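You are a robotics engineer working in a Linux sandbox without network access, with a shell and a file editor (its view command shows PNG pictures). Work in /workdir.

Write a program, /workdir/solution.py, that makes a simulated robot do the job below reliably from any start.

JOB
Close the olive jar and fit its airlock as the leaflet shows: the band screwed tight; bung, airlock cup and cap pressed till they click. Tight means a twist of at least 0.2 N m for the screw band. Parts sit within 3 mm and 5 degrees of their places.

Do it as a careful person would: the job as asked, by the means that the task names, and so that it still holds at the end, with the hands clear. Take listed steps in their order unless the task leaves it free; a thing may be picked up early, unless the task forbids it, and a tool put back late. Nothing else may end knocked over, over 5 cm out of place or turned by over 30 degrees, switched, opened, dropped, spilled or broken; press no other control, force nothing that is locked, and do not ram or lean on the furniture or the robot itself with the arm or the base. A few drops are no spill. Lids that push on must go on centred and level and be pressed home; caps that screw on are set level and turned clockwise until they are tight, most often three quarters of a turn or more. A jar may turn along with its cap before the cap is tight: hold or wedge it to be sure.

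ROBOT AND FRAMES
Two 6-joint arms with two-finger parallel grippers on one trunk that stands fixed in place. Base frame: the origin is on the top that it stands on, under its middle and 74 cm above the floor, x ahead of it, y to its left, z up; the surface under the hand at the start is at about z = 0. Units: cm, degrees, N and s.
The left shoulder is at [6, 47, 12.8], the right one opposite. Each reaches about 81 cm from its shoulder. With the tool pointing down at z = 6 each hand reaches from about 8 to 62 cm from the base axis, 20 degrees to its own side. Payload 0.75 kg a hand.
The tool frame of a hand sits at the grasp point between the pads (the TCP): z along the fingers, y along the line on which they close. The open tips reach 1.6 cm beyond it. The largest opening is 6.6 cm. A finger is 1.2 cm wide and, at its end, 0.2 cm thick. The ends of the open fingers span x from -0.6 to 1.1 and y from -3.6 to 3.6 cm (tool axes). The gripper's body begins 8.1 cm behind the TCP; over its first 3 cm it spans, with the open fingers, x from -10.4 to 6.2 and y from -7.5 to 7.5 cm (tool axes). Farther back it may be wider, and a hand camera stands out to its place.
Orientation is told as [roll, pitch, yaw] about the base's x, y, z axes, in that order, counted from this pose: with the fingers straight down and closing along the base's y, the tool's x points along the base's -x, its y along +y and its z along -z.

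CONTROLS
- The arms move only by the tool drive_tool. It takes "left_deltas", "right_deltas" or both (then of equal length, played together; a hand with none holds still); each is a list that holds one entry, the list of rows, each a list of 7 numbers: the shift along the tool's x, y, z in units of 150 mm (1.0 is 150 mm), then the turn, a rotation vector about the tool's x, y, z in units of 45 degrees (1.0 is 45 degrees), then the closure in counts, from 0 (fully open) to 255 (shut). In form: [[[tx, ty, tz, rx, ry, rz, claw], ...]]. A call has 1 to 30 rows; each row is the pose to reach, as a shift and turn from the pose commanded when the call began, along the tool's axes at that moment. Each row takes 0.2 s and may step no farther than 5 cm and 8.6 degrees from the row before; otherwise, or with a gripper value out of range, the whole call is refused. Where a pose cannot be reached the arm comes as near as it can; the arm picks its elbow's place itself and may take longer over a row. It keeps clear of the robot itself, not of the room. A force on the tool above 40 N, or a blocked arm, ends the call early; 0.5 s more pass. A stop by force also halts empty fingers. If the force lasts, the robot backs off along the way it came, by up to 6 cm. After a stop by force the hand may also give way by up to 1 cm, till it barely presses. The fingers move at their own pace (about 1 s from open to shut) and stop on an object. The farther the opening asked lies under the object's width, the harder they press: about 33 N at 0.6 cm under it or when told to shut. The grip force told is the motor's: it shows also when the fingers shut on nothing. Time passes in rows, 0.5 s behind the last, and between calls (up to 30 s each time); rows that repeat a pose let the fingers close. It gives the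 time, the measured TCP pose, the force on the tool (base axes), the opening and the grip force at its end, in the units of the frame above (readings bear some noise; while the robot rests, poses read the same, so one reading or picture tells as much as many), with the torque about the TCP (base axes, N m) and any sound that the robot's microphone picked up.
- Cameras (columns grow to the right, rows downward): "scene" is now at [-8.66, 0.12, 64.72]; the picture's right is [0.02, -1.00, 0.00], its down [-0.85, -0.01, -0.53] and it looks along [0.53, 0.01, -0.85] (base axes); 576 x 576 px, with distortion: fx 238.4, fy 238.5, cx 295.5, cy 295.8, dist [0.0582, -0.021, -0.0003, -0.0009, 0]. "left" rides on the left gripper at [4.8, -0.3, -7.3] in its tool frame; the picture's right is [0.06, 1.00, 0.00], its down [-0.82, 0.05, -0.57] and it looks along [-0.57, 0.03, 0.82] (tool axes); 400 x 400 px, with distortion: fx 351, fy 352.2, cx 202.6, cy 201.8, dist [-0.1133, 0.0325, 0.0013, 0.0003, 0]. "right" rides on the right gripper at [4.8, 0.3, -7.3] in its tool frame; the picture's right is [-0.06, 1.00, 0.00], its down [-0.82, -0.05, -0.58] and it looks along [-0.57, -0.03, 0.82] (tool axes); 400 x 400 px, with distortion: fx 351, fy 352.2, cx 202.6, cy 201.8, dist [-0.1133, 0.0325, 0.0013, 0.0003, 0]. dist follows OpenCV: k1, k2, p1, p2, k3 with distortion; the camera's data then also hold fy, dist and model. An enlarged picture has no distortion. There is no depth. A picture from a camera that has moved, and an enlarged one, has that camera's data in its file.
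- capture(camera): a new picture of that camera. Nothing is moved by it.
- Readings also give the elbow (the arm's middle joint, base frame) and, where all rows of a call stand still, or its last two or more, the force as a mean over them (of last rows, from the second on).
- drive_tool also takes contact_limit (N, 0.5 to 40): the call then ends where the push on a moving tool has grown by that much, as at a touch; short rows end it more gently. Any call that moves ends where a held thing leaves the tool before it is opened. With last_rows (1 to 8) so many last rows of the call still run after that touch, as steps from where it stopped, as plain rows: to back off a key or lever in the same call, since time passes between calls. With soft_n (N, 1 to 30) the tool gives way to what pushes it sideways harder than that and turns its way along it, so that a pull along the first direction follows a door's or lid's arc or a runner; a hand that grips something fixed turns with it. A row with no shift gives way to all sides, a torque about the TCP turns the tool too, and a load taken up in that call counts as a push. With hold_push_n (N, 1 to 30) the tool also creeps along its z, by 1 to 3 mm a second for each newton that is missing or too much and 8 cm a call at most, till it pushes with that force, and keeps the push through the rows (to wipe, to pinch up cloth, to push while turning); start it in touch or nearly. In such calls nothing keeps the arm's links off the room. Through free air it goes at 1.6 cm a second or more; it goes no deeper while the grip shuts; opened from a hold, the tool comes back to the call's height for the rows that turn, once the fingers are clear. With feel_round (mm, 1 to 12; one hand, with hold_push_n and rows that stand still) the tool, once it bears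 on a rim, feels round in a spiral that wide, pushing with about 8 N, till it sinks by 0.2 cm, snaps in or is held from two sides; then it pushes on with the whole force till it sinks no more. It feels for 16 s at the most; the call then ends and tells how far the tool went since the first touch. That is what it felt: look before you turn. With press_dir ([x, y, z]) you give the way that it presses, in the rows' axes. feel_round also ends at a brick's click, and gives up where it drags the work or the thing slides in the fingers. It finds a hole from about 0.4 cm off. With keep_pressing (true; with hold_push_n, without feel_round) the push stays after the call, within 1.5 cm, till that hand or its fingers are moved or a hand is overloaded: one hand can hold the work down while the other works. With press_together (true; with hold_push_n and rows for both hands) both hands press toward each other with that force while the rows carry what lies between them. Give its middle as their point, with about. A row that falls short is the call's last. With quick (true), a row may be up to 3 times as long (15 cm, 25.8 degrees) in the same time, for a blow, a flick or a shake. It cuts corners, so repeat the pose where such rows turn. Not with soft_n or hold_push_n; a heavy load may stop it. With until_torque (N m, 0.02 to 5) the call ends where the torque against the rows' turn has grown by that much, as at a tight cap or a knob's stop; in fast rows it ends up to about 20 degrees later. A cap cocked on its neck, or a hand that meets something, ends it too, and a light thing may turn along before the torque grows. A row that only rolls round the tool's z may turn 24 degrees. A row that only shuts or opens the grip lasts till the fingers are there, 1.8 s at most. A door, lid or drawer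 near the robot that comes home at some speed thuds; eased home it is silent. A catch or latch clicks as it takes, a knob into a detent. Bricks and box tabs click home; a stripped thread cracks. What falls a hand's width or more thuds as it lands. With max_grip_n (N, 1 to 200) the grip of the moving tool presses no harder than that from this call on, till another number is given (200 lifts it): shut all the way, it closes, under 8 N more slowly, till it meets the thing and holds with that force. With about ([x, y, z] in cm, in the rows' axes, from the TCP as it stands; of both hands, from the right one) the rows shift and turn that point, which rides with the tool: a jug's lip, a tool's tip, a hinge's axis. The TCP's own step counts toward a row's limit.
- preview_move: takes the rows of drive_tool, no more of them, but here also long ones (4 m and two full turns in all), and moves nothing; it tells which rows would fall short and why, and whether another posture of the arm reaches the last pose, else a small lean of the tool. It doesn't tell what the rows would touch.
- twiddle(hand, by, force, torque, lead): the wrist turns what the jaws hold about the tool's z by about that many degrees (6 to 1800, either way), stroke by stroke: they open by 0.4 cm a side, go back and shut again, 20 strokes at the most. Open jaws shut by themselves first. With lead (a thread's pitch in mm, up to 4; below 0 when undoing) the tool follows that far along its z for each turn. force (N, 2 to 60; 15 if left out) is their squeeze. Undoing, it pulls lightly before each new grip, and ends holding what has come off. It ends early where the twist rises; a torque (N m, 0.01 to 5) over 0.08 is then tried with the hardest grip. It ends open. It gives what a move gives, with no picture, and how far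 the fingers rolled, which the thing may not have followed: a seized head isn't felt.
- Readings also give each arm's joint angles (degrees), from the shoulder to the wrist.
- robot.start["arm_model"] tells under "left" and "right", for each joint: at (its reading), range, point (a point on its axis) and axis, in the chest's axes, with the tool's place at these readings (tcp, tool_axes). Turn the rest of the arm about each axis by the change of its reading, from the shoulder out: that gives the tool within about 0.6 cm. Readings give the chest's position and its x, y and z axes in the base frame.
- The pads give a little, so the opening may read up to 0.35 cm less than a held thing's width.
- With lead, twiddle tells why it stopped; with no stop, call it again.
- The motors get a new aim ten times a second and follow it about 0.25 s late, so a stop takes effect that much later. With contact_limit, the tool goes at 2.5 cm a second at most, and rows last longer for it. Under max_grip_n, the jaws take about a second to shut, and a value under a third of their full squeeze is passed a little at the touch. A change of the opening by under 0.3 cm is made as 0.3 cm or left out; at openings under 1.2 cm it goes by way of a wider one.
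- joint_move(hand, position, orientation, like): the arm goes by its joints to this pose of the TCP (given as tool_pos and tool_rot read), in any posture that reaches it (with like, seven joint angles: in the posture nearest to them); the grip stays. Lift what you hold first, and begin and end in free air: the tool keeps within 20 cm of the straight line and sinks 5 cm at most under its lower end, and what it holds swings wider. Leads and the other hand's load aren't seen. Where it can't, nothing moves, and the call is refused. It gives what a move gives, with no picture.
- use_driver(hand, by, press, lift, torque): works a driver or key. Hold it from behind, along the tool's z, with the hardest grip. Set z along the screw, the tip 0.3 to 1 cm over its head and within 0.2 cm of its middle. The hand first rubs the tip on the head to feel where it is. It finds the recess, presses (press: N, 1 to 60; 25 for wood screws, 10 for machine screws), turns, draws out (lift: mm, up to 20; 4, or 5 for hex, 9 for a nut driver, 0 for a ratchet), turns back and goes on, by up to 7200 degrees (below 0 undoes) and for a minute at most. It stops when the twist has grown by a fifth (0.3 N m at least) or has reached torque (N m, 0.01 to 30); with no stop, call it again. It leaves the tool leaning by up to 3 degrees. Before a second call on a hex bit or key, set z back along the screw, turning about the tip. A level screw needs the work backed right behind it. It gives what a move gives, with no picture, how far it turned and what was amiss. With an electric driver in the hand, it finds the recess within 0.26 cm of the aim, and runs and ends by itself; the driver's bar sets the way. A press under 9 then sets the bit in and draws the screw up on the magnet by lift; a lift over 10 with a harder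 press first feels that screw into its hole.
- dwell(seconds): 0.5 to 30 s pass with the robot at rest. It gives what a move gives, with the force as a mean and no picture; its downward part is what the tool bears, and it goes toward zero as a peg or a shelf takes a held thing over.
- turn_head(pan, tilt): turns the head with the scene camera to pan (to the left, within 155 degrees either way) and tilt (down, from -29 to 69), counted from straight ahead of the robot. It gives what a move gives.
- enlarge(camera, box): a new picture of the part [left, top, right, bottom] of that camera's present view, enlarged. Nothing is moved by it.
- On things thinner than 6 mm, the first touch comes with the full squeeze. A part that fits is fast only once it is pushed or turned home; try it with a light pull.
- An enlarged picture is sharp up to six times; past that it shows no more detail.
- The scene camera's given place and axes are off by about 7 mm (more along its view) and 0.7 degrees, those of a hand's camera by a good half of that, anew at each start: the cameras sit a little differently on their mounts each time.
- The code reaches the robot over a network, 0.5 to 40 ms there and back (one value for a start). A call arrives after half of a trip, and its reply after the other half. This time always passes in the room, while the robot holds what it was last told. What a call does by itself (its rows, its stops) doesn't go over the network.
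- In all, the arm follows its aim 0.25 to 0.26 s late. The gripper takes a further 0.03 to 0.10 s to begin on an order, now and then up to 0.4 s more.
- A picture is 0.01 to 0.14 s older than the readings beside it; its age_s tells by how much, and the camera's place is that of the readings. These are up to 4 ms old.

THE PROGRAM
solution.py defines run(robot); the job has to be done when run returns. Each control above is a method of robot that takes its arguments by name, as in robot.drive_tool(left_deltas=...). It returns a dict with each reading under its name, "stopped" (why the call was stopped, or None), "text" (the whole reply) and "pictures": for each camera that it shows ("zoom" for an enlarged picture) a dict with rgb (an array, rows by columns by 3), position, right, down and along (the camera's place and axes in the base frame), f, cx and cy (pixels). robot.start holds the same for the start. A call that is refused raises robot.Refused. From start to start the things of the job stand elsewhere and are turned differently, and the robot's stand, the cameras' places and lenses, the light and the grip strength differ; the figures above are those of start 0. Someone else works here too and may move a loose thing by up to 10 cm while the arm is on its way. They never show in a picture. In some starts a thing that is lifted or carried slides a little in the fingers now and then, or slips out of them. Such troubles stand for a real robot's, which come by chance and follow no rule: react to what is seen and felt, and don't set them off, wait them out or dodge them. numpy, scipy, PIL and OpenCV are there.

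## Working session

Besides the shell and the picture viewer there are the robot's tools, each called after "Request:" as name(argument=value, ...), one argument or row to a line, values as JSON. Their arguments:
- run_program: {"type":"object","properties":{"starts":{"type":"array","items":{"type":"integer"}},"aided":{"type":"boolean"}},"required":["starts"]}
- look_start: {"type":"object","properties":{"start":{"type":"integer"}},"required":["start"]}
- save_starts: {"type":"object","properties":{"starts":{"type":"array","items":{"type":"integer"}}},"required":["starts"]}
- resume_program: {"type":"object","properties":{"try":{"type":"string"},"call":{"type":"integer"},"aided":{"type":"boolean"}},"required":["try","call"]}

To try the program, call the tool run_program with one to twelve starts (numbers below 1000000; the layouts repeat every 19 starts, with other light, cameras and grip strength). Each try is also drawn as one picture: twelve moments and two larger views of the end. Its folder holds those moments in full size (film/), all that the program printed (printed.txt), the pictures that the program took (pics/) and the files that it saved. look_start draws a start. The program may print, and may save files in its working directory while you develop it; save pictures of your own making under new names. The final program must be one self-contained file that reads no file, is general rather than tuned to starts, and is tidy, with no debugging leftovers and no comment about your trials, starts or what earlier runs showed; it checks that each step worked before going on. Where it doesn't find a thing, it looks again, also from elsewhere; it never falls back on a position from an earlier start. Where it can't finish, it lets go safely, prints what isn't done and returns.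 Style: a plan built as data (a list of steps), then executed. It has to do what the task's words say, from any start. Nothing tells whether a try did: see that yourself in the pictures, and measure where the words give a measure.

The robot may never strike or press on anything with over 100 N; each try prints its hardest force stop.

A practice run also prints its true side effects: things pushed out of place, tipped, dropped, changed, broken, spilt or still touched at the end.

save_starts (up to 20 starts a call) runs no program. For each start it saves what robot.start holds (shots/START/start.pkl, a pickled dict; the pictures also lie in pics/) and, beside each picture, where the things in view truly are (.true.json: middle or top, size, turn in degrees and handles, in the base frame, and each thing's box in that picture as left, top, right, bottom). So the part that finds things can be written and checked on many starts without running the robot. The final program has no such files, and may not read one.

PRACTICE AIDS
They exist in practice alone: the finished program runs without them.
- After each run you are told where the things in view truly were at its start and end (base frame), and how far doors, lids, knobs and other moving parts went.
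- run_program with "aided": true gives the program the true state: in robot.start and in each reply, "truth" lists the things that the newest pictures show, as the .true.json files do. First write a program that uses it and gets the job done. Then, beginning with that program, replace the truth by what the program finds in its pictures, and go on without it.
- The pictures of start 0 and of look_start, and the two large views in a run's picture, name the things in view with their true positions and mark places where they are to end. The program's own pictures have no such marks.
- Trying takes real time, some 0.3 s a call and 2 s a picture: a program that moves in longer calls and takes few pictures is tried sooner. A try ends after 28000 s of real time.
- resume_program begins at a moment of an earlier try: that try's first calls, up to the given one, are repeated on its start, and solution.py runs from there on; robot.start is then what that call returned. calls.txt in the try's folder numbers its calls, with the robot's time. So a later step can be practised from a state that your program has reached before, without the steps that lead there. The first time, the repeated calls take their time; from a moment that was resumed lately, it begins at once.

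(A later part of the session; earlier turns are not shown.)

```bash
cd /workdir; ls; wc -l src/*.py; cat dev/mk.sh; cat dev/fin.sh
```

```text
__pycache__
dev
m1.png
m2.png
pics
runs
shots
solution.py
src
src_023
start0
   73 src/a_head.py
   48 src/b_parts.py
  452 src/c_vision.py
  125 src/d_chart.py
  362 src/e_arm.py
  103 src/f_room.py
   87 src/g_plan.py
  666 src/h_job.py
 1916 total
#!/bin/bash
cd /workdir; cat src/[a-y]_*.py dev/dbg.py "${@/#/dev/}" > solution.py; python3 -m py_compile solution.py
#!/bin/bash
# last true state of each part, clicks and screw strokes
for d in /workdir/runs/$1_*; do echo "== $(basename $d) snaps $(grep -c 'snap' $d/log.txt) strokes $(grep -c STROKE $d/log.txt) thuds $(grep -c thud $d/log.txt) crack $(grep -c crack $d/log.txt)"
grep TRUE $d/log.txt | sed 's/.*TRUE //' | tr ';' '\n' | sed 's/^ *//' | awk '{l[$1]=$0} END{for(k in l) if(k!="JAR") printf "%s | ", l[k]; print ""}' | tr -s ' '; done
```

```bash
cd /workdir; cat src/a_head.py src/b_parts.py src/c_vision.py
```

```text
"""Close the olive jar and fit its airlock, in the order of the leaflet.

Every part is a surface of revolution.  Its pose is found by fitting the edges of its model to a
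picture.  The hand's camera sees the held part and its seat at once, so the errors of the arm's
readings drop out of the alignment.  Units: cm, degrees, N.
"""
from contextlib import suppress
from copy import copy
from dataclasses import dataclass, field, replace
from functools import partial
from itertools import chain, product

import cv2
import numpy as np
from scipy.ndimage import map_coordinates
from scipy.spatial.transform import Rotation

UP = np.array([0.0, 0.0, 1.0])


# ---------------------------------------------------------------- geometry

def unit(v):
    v = np.asarray(v, float)
    return v / np.maximum(np.linalg.norm(v, axis=-1, keepdims=True), 1e-12)


def turn(vector):
    """Rotation matrix of a rotation vector in degrees."""
    return Rotation.from_rotvec(np.radians(vector)).as_matrix()


def turn_vector(matrix):
    return np.degrees(Rotation.from_matrix(matrix).as_rotvec())


def angle(a, b):
    return float(np.degrees(np.arctan2(np.linalg.norm(np.cross(a, b)), np.dot(a, b))))


def swing(a, b):
    """Smallest rotation vector that takes direction a to direction b."""
    return unit(np.cross(a, b)) * angle(a, b)


def heading(degrees):
    return np.array([np.cos(np.radians(degrees)), np.sin(np.radians(degrees)), 0.0])


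def slanted(slant, azimuth):
    """The direction so many degrees from upright, towards an azimuth."""
    return np.cos(np.radians(slant)) * UP + np.sin(np.radians(slant)) * heading(azimuth)


def bearing(v):
    return float(np.degrees(np.arctan2(v[1], v[0])))


def flat(v):
    return np.asarray(v, float) * (1, 1, 0)


def sideways(v):
    return float(np.hypot(v[0], v[1]))


def spread(points, reach):
    return np.vstack([points + step for step in np.vstack([np.eye(3), -np.eye(3)]) * reach])


def ramp(x, low, high):
    return np.clip((x - low) / (high - low), 0.0, 1.0)

# ---------------------------------------------------------------- the parts

@dataclass(frozen=True)
class Shape:
    """A part as it looks."""
    profile: tuple              # closed and counter-clockwise, as (radius, height)
    tint: tuple                 # logs against the table: red over green, blue over green, least brightness
    rests: tuple = (0,)         # slants of its axis with which it can rest on a level top, the usual one first
    ovals: tuple = (0.0,)       # shares of its width by which it may give in a grip

    @property
    def radius(self):
        return max(r for r, _ in self.profile)

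    @property
    def height(self):
        return max(z for _, z in self.profile)

    def foot_height(self, slant):
        """How high its foot is when it touches a level top at that slant."""
        return max(r * np.sin(np.radians(slant)) - z * np.cos(np.radians(slant)) for r, z in self.profile)


SHAPES = {
    "glass": Shape(((0, 0), (5.3, 0), (5.75, 0.5), (5.75, 11.3), (4.9, 12.9), (2.6, 14.2), (2.6, 16.5), (0, 16.5)),
                   (-0.13, 0.1, -1.6)),
    "jar": Shape(((2.27, 16.49), (2.6, 16.49), (2.6, 16.5), (2.27, 16.5)), (-0.13, 0.33, -0.35)),
    "weight": Shape(((0, 0), (1.95, 0), (2.1, 0.15), (2.1, 0.9), (0.7, 0.9), (0.7, 1.7), (0.9, 1.86), (0.9, 2.5),
                     (0.75, 2.65), (0, 2.65)),
                    (-0.42, 0.76, -1.6), (0, 127, 180)),
    "seal": Shape(((1.88, 0), (2.08, 0), (2.18, 0.1), (2.18, 0.6), (2.6, 0.6), (2.6, 0.8), (1.88, 0.8)),
                  (0.55, -0.55, -1.6), (0, 180)),
    "lid": Shape(((0.95, 0), (1.7, 0), (1.82, 0.12), (1.82, 0.6), (2.6, 0.6), (2.6, 0.78), (1.29, 0.78), (1.29, 2.2),
                  (1.05, 2.2), (0.95, 2.1)),
                 (-0.13, 0.28, -1.6), (0, 133, 180)),
    "band": Shape(((2.72, 0), (3.0, 0), (3.0, 1.68), (2.88, 1.8), (2.2, 1.8), (2.2, 1.61), (2.72, 1.61)),
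                  (0.18, -0.8, -1.6), (0, 90, 180)),
    "bung": Shape(((0.48, 0), (0.8, 0), (0.92, 0.2), (0.92, 1.2), (1.4, 1.2), (1.4, 2.5), (1.3, 2.6), (0.615, 2.6),
                   (0.48, 2.465)),
                  (1.05, 0.0, -1.6), (0, 64, 90, 180), (0.0, 0.07, 0.14, 0.2, 0.26, 0.31)),
    "cup": Shape(((0, 0), (0.32, 0), (0.44, 0.12), (0.44, 1.8), (1.72, 1.8), (1.8, 1.88), (1.8, 7.02), (1.67, 7.02),
                  (1.61, 6.96), (1.61, 2.0), (0, 2.0)),
                 (-0.21, 0.35, -1.6), (90, 180)),
    "float": Shape(((0.945, 0), (1.1, 0), (1.1, 3.27), (0.97, 3.4), (0, 3.4), (0, 3.2), (0.945, 3.2)),
                   (0.01, -0.98, -1.6), (0, 90, 180)),
    "cap": Shape(((1.85, 0), (2.09, 0), (2.09, 1.13), (2.02, 1.2), (0, 1.2), (0, 1.0), (1.85, 1.0)),
                 (-0.98, -0.45, -1.6), (0, 90, 180)),
}

# ---------------------------------------------------------------- vision

CLIPPED = 5.55                  # the log of the brightest that a camera shows


def unclipped(logs, white, wooden=1.0):
    """Red over green, blue over green and red; what the camera has clipped of wood is made up from its blue."""
    red, green, blue = np.moveaxis(logs, -1, 0)
    green = green + wooden * ramp(green, CLIPPED - 0.05, CLIPPED) * np.maximum(blue - white[1] - green, 0.0)
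    red = red + wooden * ramp(red, CLIPPED - 0.05, CLIPPED) * np.maximum(green + white[0] - red, 0.0)
    return np.stack([red - green, blue - green, red], -1)


class View:
    """A picture with its camera; white is the table's log colour as this camera sees it."""

    def __init__(self, picture, white=(0.18, -0.38, 5.4)):
        self.rgb = np.asarray(picture["rgb"])
        self.eye = np.array(picture["position"], float)
        u, _, v = np.linalg.svd(np.column_stack([picture[k] for k in ("right", "down", "along")]))
        self.axes = u @ v
        self.focal = np.array([picture["f"], picture.get("fy", picture["f"])], float)
        self.centre = np.array([picture["cx"], picture["cy"]], float)
        self.lens = np.array(picture.get("dist", np.zeros(5)), float)
        self.size = np.array(self.rgb.shape[1::-1])
        self.white = np.array(white)
        self.fingers = []

    def project(self, points):
        local = (np.asarray(points, float) - self.eye) @ self.axes
        xy = local[..., :2] / np.maximum(local[..., 2:], 0.1)
        x, y = xy[..., 0], xy[..., 1]
        k1, k2, p1, p2, _ = self.lens
        r2 = np.minimum(x * x + y * y, 3.0)
        gain = 1 + k1 * r2 + k2 * r2 * r2
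        bent = np.stack([x * gain + 2 * p1 * x * y + p2 * (r2 + 2 * x * x),
                         y * gain + 2 * p2 * x * y + p1 * (r2 + 2 * y * y)], -1)
        return bent * self.focal + self.centre

    def rays(self, pixels):
        xy = (np.asarray(pixels, float).reshape(-1, 1, 2) - self.centre) / self.focal
        xy = cv2.undistortPoints(xy, np.eye(3), self.lens).reshape(-1, 2)
        return unit(np.column_stack([xy, np.ones(len(xy))]) @ self.axes.T)

    def on_level(self, pixels, height):
        rays = self.rays(pixels)
        return self.eye + rays * ((height - self.eye[2]) / np.minimum(rays[:, 2:], -1e-3))

    def scale(self, point):
        """Pixels to the cm at a point."""
        return self.focal[0] / max((point - self.eye) @ self.axes[:, 2], 0.1)

    def inside(self, pixels, margin=0.0):
        return np.all((pixels >= margin) & (pixels <= self.size - 1 - margin), axis=-1)

    def around(self, points):
        """The piece of the view that holds the points."""
        pixels = np.clip(self.project(points), 0, self.size - 1).astype(int)
        low, high = np.maximum(pixels.min(0) - 8, 0), pixels.max(0) + 8
        piece = copy(self)
        piece.rgb, piece.centre = self.rgb[low[1]:high[1], low[0]:high[0]], self.centre - low
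        piece.size = np.array(piece.rgb.shape[1::-1])
        piece.fingers = [(*plane, outline - np.float32(low)) for *plane, outline in self.fingers]
        return piece

    def logs(self, blur):
        return np.log(cv2.GaussianBlur(self.rgb.astype(np.float32), (0, 0), blur) + 6.0)

    def tones(self, logs):
        """Red over green, blue over green and the brightness of each pixel, against the table's."""
        bluest = min(self.white @ (-1, 1, 1) + 0.3, CLIPPED - 0.06)
        return unclipped(logs, self.white, 1.0 - ramp(logs[..., 2], bluest, bluest + 0.08)) - self.white

    def likeness(self, logs, tint):
        """How much each pixel looks like a tint (None: like the black fingers), from 0 to 1."""
        if tint is None:
            return 1.0 - ramp(logs.max(-1), 4.45, 5.0)
        chroma = self.tones(logs)[..., :2]
        if tint[0] > 0.0 > tint[1]:
            missing_red = np.maximum(chroma[..., 1] * tint[0] / tint[1] - chroma[..., 0], 0.0)
            chroma[..., 0] += ramp(logs[..., 0], CLIPPED - 0.05, CLIPPED) * missing_red
        strength, way = np.hypot(*tint[:2]), unit(tint[:2])
        along, across = chroma @ way / strength, chroma @ (way[1], -way[0])
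        width = 0.06 + 0.2 * strength * np.maximum(along, 1.0)
        return (ramp(along, 0.25, 0.6) * (1 - ramp(along, 2.0, 2.6)) * np.exp(-(across / width) ** 4 / 2)
                * ramp(logs.max(-1) - min(self.white[2], CLIPPED), tint[2] - 0.4, tint[2]))

    def behind_fingers(self, points):
        hidden = np.zeros(len(points), bool)
        for normal, offset, outline in self.fingers:
            pixels = self.project(points)
            covered = [cv2.pointPolygonTest(outline, (float(u), float(v)), True) > -4 for u, v in pixels]
            hidden |= np.array(covered, bool) & (points @ normal > offset)
        return hidden


@dataclass
class Edges:
    """Samples along a model's visible edges; side tells on which side of the picture's normal a tint lies."""
    points: np.ndarray
    tangents: np.ndarray
    tints: list
    side: np.ndarray

    def keep(self, mask):
        return Edges(self.points[mask], self.tangents[mask], self.tints, self.side[:, mask])

    def in_picture(self, view):
        pixels = view.project(self.points)
        along = unit(view.project(self.points + 0.01 * self.tangents) - pixels)
        return pixels, np.column_stack([along[:, 1], -along[:, 0]])


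@dataclass
class Body:
    """Parts stacked on one axis, as (name, height of its foot), and where they stand.

    Support is the share of its outline that a picture has shown, detail that of the creases within it."""
    parts: tuple
    pos: np.ndarray
    axis: np.ndarray = field(default_factory=UP.copy)
    support: float = 0.0
    detail: float = 0.0
    squash: np.ndarray = field(default_factory=np.eye(3).copy)

    def at(self, height):
        return self.pos + height * self.axis

    @property
    def span(self):
        heights = [z + foot for name, foot in self.parts for _, z in SHAPES[name].profile]
        return min(heights), max(heights)

    @property
    def middle(self):
        return self.at(np.mean(self.span))

    @property
    def radius(self):
        return max(SHAPES[name].radius for name, _ in self.parts)

    @property
    def slant(self):
        return angle(UP, self.axis)

    @property
    def name(self):
        return self.parts[-1][0]

    @property
    def upset(self):
        """Whether it lies otherwise than usual."""
        return abs(self.slant - SHAPES[self.parts[0][0]].rests[0]) > 20.0

    @property
    def loose(self):
        """Whether it is down on the table rather than on the jar."""
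        return self.pos[2] < 8.0

    @property
    def credit(self):
        """How well it matched the picture; the outline alone may not tell which way up it is."""
        return self.support + 0.6 * self.detail

    def frame(self):
        return turn(swing(UP, self.axis)) if self.axis[2] > -0.999 else np.diag([1.0, -1.0, -1.0])

    def moved(self, shift=0.0, rotation=np.eye(3), about=None):
        about = self.middle if about is None else about
        return replace(self, pos=about + rotation @ (self.pos - about) + shift, axis=rotation @ self.axis,
                       squash=rotation @ self.squash @ rotation.T)

    def moved_to(self, spot):
        return self.moved(flat(spot - self.middle))

    def hull(self):
        ring = np.array([heading(a) for a in range(0, 360, 30)]) @ self.frame().T * self.radius
        return np.vstack([ring + self.at(z) for z in self.span])

    def faces(self):
        """Rows of r, z, dr, dz and the part's number, one for each cone or ring of the surface."""
        rows = []
        for number, (name, foot) in enumerate(self.parts):
            corners = np.array(SHAPES[name].profile, float) + (0, foot)
            steps = np.roll(corners, -1, 0) - corners
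            rows += [(*c, *s, number) for c, s in zip(corners, steps) if c[0] + abs(s[0]) > 0]
        return np.array(rows)

    def cast(self, eye, rays):
        """Distance to the first hit of each ray, and the number of the part hit (-1: none)."""
        inverse = np.linalg.inv(self.squash @ self.frame())
        o, d = inverse @ (eye - self.pos), rays @ inverse.T
        r, z, dr, dz, number = self.faces().T
        dx, dy, dh = d[:, :1], d[:, 1:2], d[:, 2:]
        level = np.abs(dz) < 1e-6
        slope = dr / np.where(level, 1.0, dz)
        r0, r1 = r + slope * (o[2] - z), slope * dh
        a, b, c = dx * dx + dy * dy - r1 * r1, o[0] * dx + o[1] * dy - r0 * r1, o[0] ** 2 + o[1] ** 2 - r0 * r0
        with np.errstate(all="ignore"):
            root = np.sqrt(b * b - a * c)
            t = np.where(level, (z - o[2]) / dh, np.array([(-b - root) / a, (-b + root) / a]))
            share = np.where(level, (np.hypot(o[0] + t * dx, o[1] + t * dy) - r) / dr, (o[2] + t * dh - z) / dz)
            t = np.where((share >= 0) & (share <= 1) & (t > 0), t, np.inf).min(0)
        nearest = t.min(1)
        return nearest, np.where(np.isfinite(nearest), number[t.argmin(1)], -1)

    def edges(self, view, others=(), margin=3):
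        """Creases and contours that the view shows."""
        frame, scale = self.squash @ self.frame(), view.scale(self.middle)
        eye = np.linalg.solve(frame, view.eye - self.pos)
        pitch = max(0.05 * self.radius, 1.5 / scale)
        points, tangents = [], []
        faces = self.faces()
        for r, z, dr, dz, _ in faces:
            if r > 0:
                a = np.linspace(0, 2 * np.pi, int(2 * np.pi * r / pitch) + 6, endpoint=False)
                points.append(np.column_stack([r * np.cos(a), r * np.sin(a), np.full(len(a), z)]))
                tangents.append(np.column_stack([-np.sin(a), np.cos(a), 0 * a]))
            cosine = (r + dr / dz * (eye[2] - z)) / max(np.hypot(*eye[:2]), 1e-6) if abs(dz) > 1e-6 else 2.0
            count = int(np.hypot(dr, dz) / pitch)
            if abs(cosine) < 1 and count:
                share = (np.arange(count)[:, None] + 0.5) / count
                for sign in (1, -1):
                    out = heading(bearing(eye) + sign * np.degrees(np.arccos(cosine)))
                    points.append((r + share * dr) * out + (z + share * dz) * UP)
                    tangents.append(np.tile(unit(dr * out + dz * UP), (count, 1)))
        points, tangents = np.vstack(points) @ frame.T + self.pos, np.vstack(tangents) @ frame.T
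        distance = np.linalg.norm(points - view.eye, axis=1)
        across = unit(np.cross(tangents, points - view.eye)) * 0.004
        seen = np.maximum(*(self.cast(view.eye, unit(points + s * across - view.eye))[0] for s in (1, -1)))
        keep = (seen > distance - 0.05) & view.inside(view.project(points), margin)
        points, tangents, across, distance = points[keep], tangents[keep], across[keep] * 15, distance[keep]
        keep = ~view.behind_fingers(points)
        for other in others:
            for s in (1, -1):
                keep &= other.cast(view.eye, unit(points + s * across - view.eye))[0] > distance
        edges = Edges(points[keep], tangents[keep], [SHAPES[name].tint for name, _ in self.parts],
                      np.zeros((len(self.parts), keep.sum())))
        if keep.any():
            pixels, normals = edges.in_picture(view)
            for s in (1, -1):
                hit = self.cast(view.eye, view.rays(pixels + s * normals * 0.05 * scale))[1]
                edges.side += s * (hit == np.arange(len(self.parts))[:, None])
        return edges


@dataclass
class Fingers:
    """The outline of the two open finger ends, as a model to be fitted like a body."""
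    pos: np.ndarray
    axes: np.ndarray
    opening: float
    support: float = 0.0
    detail: float = 0.0
    radius: float = 1.5

    @property
    def middle(self):
        return self.pos + FINGER_TIP * self.axes[:, 2]

    def moved(self, shift=0.0, rotation=np.eye(3)):
        return replace(self, pos=self.middle + rotation @ (self.pos - self.middle) + shift, axes=rotation @ self.axes)

    def corner(self, side, x, outer, back):
        """A point on a finger's long edge, so far back from the tip."""
        y = self.opening / 2 + outer * (0.2 + 0.27 * back)
        return self.pos + self.axes @ (x * (0.5 + 0.21 * back), side * y, FINGER_TIP - back)

    def edges(self, view, others=(), margin=3):
        points, tangents = [], []
        for side in (1, -1):
            outline = [self.corner(side, *c) for c in ((1, 1, 2), (1, 1, 0), (1, 0, 0), (-1, 0, 0), (-1, 0, 2.5))]
            for a, b in zip(outline, outline[1:]):
                count = int(np.linalg.norm(b - a) / 0.06)
                points.append(a + (b - a) * (np.arange(count)[:, None] + 0.5) / count)
                tangents.append(np.tile(side * unit(b - a), (count, 1)))
        edges = Edges(np.vstack(points), np.vstack(tangents), [None], np.ones((1, sum(map(len, points)))))
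        return edges.keep(view.inside(view.project(edges.points), margin))

    def shadows(self, view):
        """For each finger: the half space behind its inner face, and its outline in the view."""
        result = []
        for side in (1, -1):
            corners = [self.corner(side, x, outer, back) for x in (1, -1) for outer in (0, 1) for back in (0, 5)]
            normal = side * self.axes[:, 1]
            outline = cv2.convexHull(view.project(np.array(corners)).astype(np.float32))
            result.append((normal, self.pos @ normal + self.opening / 2 - 0.1, outline))
        return result


FINGER_TIP = 1.6


def search(view, model, reach, rise, others=()):
    """Slide the model by up to reach, and about rise in height, to where tints and edges agree best."""
    scale = view.scale(model.middle)
    edges = model.edges(view, margin=-reach * scale)
    if len(edges.points) < 10:
        return model
    shrink = min(1.0, 22.0 / (scale * min(model.radius, 2.0)))
    logs = cv2.resize(view.logs(0.5 / shrink), None, fx=shrink, fy=shrink, interpolation=cv2.INTER_LINEAR)
    free = np.ones(logs.shape[:2], np.uint8)
    for other in others:
        rays = view.rays((np.argwhere(free < 2)[:, ::-1] + 0.5) / shrink - 0.5)
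        free &= (other.cast(view.eye, rays)[1] < 0).reshape(free.shape)
    free = cv2.erode(free, np.ones((5, 5), np.uint8), borderValue=0)
    span = int(reach * scale * shrink) + 2
    pad = 2 * span + 2

    def window(image, pixel):
        u, v = np.clip(np.round(pixel).astype(int) + pad - span, 0, np.array(image.shape[::-1]) - 2 * span - 1)
        return image[v:v + 2 * span + 1, u:u + 2 * span + 1]

    gx, gy = (cv2.Sobel(logs, cv2.CV_32F, *order, scale=1.0) for order in ((1, 0), (0, 1)))
    slopes = [np.pad(free * (np.tanh(np.linalg.norm(gx * np.cos(a) + gy * np.sin(a), axis=2))
                             - 0.7 * np.tanh(np.linalg.norm(gy * np.cos(a) - gx * np.sin(a), axis=2))), pad)
              for a in np.arange(8) * np.pi / 8]
    tints = [np.pad(view.likeness(logs, tint), pad) for tint in edges.tints]
    free = np.pad(free, pad)
    ray = model.middle - view.eye
    down, right = np.mgrid[-span:span + 1, -span:span + 1] / (scale * shrink)
    depth = np.hypot(rise, 0.7 * reach)
    best, found = -np.inf, model
    count = int(depth / np.linalg.norm(ray) / 0.03) + 1
    for farther in np.linspace(-depth, depth, 2 * count + 1):
        pixels, normals = replace(edges, points=edges.points + farther * unit(ray)).in_picture(view)
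        pixels = (pixels + 0.5) * shrink - 0.5
        way = np.round(np.arctan2(normals[:, 1], normals[:, 0]) / np.pi * 8).astype(int) % 8
        score, seen = np.zeros((2, *down.shape))
        for i, pixel in enumerate(pixels):
            score += 0.6 * window(slopes[way[i]], pixel)
            seen += window(free, pixel)
            for tint, side in zip(tints, edges.side[:, i]):
                if side:
                    step = 1.5 * side * normals[i]
                    score += (window(tint, pixel + step) - window(tint, pixel - step)) * window(free, pixel)
        higher = right * view.axes[2, 0] + down * view.axes[2, 1] + farther * unit(ray)[2]
        score /= 0.75 * seen + 0.25 * len(pixels)
        score -= 0.04 * ((right ** 2 + down ** 2) / reach ** 2 + (farther / depth) ** 2 + (higher / rise) ** 2)
        v, u = np.unravel_index(score.argmax(), score.shape)
        if score[v, u] > best:
            best = score[v, u]
            pixel = view.project(model.middle) + np.array([u - span, v - span]) / shrink
            found = model.moved(view.eye + view.rays(pixel)[0] * (np.linalg.norm(ray) + farther) - model.middle)
    return found


def nearest_edges(view, logs, edges, width):
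    """For each sample: the offset along its normal to the best edge, and how far to trust it."""
    pixels, normals = edges.in_picture(view)
    steps = np.arange(-2 * width - 2.5, 2 * width + 2.6, 0.5)
    grid = pixels[:, None] + steps[:, None] * normals[:, None]
    strip = np.stack([map_coordinates(logs[..., c], (grid[..., 1], grid[..., 0]), order=1, mode="nearest")
                      for c in range(3)], -1)
    contrast = np.linalg.norm(strip[:, 4:] - strip[:, :-4], axis=2)
    slope = np.linalg.norm(np.exp(strip[:, 4:]) - np.exp(strip[:, :-4]), axis=2)
    strength = contrast / (contrast + 0.15)
    for tint, side in zip(edges.tints, edges.side):
        like = view.likeness(strip, tint)
        like = np.pad(like, ((0, 0), (4, 4)), mode="edge")
        strength += 0.7 * np.maximum(side[:, None] * (like[:, 12:] - like[:, :-12]), 0) * ramp(contrast, 0.03, 0.1)
    peak = np.zeros_like(slope, bool)
    peak[:, 1:-1] = (slope[:, 1:-1] >= slope[:, :-2]) & (slope[:, 1:-1] > slope[:, 2:])
    steps = steps[2:-2]
    merit = peak * strength * np.exp(-0.5 * (steps / width) ** 2)
    rows, best = np.arange(len(pixels)), np.clip(merit.argmax(1), 1, len(steps) - 2)
    before, here, after = (slope[rows, best + k] for k in (-1, 0, 1))
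    offset = steps[best] + np.clip(0.25 * (before - after) / np.minimum(before - 2 * here + after, -1e-9), -0.5, 0.5)
    return offset, np.minimum(strength[rows, best], 1.0) * peak[rows, best] * ramp(contrast[rows, best], 0.03, 0.08)


def refine(view, model, lean, others=(), within=1.0):
    """Fit the model to the picture's edges: its place within about so many cm, its axis within about lean degrees."""
    fine = np.clip(view.scale(model.middle) / 45.0, 0.7, 1.6)
    coarse = max(view.scale(model.middle) * min(model.radius, 2.0) / 14.0, 1.5 * fine)
    prior = np.diag(np.r_[np.ones(3) * within, [lean] * 3] ** -2.0)
    total, logs = np.zeros(6), view.logs(0.8 * fine)
    for width in np.r_[np.geomspace(coarse, 1.2 * fine, 7), [1.2 * fine] * 2]:
        edges = model.edges(view, others)
        if len(edges.points) < 10:
            return replace(model, support=0.0, detail=0.0)
        offset, trust = nearest_edges(view, logs, edges, width)
        pixels, normals = edges.in_picture(view)
        pull = np.column_stack([((view.project(edges.points + 0.01 * e) - pixels) * normals).sum(1) / 0.01
                                for e in np.eye(3)])
        jacobian = np.column_stack([pull, np.radians(np.cross(edges.points - model.middle, pull))])
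        step = np.zeros(6)
        for _ in range(5):
            weight = trust / (1 + ((offset - jacobian @ step) / (0.6 * width)) ** 2) / (2 * fine) ** 2
            step = np.linalg.solve(jacobian.T * weight @ jacobian + prior, jacobian.T * weight @ offset - prior @ total)
        total += step
        model = model.moved(step[:3], turn(step[3:]))
    outline, near = np.abs(edges.side).max(0) > 0, np.abs(offset) < 1.5 * fine
    whole = np.abs(model.edges(view, margin=-1000).side).max(0).sum()
    support = ramp(trust, 0.2, 0.6)[near & outline].sum() / max(outline.sum(), 0.25 * whole, 1)
    detail = ramp(trust, 0.15, 0.4)[near & ~outline].sum() / max((~outline).sum(), 10)
    return replace(model, support=float(support), detail=float(detail))


def fit(view, model, reach, rise, lean, others=()):
    guesses = (model, search(view, model, reach, rise, others))
    return max((refine(view, guess, lean, others, min(reach / 2, 1.0)) for guess in guesses), key=lambda m: m.support)


def best_fit(view, guesses, reach, lean, others=()):
    """The first guess's fit if it is a good one, else the best of them all; a wide swing needs more support."""
    best = fit(view, guesses[0], reach, 0.7 * reach, 3.0, others)
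    most = best.support + 0.08
    for guess in guesses:
        if most > 0.88:
            break
        body = fit(view, guess, 1.5, 1.0, lean, others)
        merit = body.support - 0.008 * max(angle(body.axis, guesses[0].axis) - 25.0, 0.0)
        if merit > most and fill(view, body, others) > 0.5:
            best, most = body, merit
    return best


def off_thread(view, rim, lean, others):
    """The jar's rim, given a fit that may have caught on the thread under it, which looks much the same."""
    ray, level = unit(rim.middle - view.eye), rim.moved(0.0, turn(swing(rim.axis, UP)))
    guesses = [level.moved(higher * unit(UP - ray[2] * ray) + farther * ray)
               for higher in (0.2, 0.45) for farther in (-0.4, 0.3)]
    return max([rim] + [refine(view, guess, lean, others, 0.5) for guess in guesses],
               key=lambda body: body.support + fill(view, body, others) + 0.05 * (body is rim))


def fill(view, body, others=()):
    """How much of the top part's visible face has its tint."""
    corners = np.clip(view.project(body.hull()), 0, view.size - 1)
    pixels = np.stack(np.meshgrid(*np.linspace(corners.min(0), corners.max(0), 40).T), -1).reshape(-1, 2)
    rays = view.rays(pixels)
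    distance, number = body.cast(view.eye, rays)
    seen = number == len(body.parts) - 1
    for other in others:
        seen &= other.cast(view.eye, rays)[0] > distance
    seen[seen] = ~view.behind_fingers(view.eye + rays[seen] * distance[seen, None])
    u, v = np.round(pixels[seen]).astype(int).T
    return float(view.likeness(view.logs(1.5)[v, u], SHAPES[body.name].tint).sum() / max(seen.sum(), 10))


def table_white(view):
    """Log colour of the wooden top, which fills most of the bright part of the view."""
    logs = view.logs(1.5)[::4, ::4].reshape(-1, 3)
    grid = np.stack(np.meshgrid(*(np.arange(0, n, 4) for n in view.size)), -1).reshape(-1, 2)
    spots = view.on_level(grid, 0.0)
    top = (spots[:, 0] > 0) & (spots[:, 0] < 55) & (np.abs(spots[:, 1]) < 50) & (logs[:, 0] > 4.6)
    colour = unclipped(logs, view.white, logs[:, 2] < CLIPPED - 0.05)
    top &= colour[:, 1] < -0.2
    return np.median(colour[top], axis=0) if top.sum() > 200 else view.white
```

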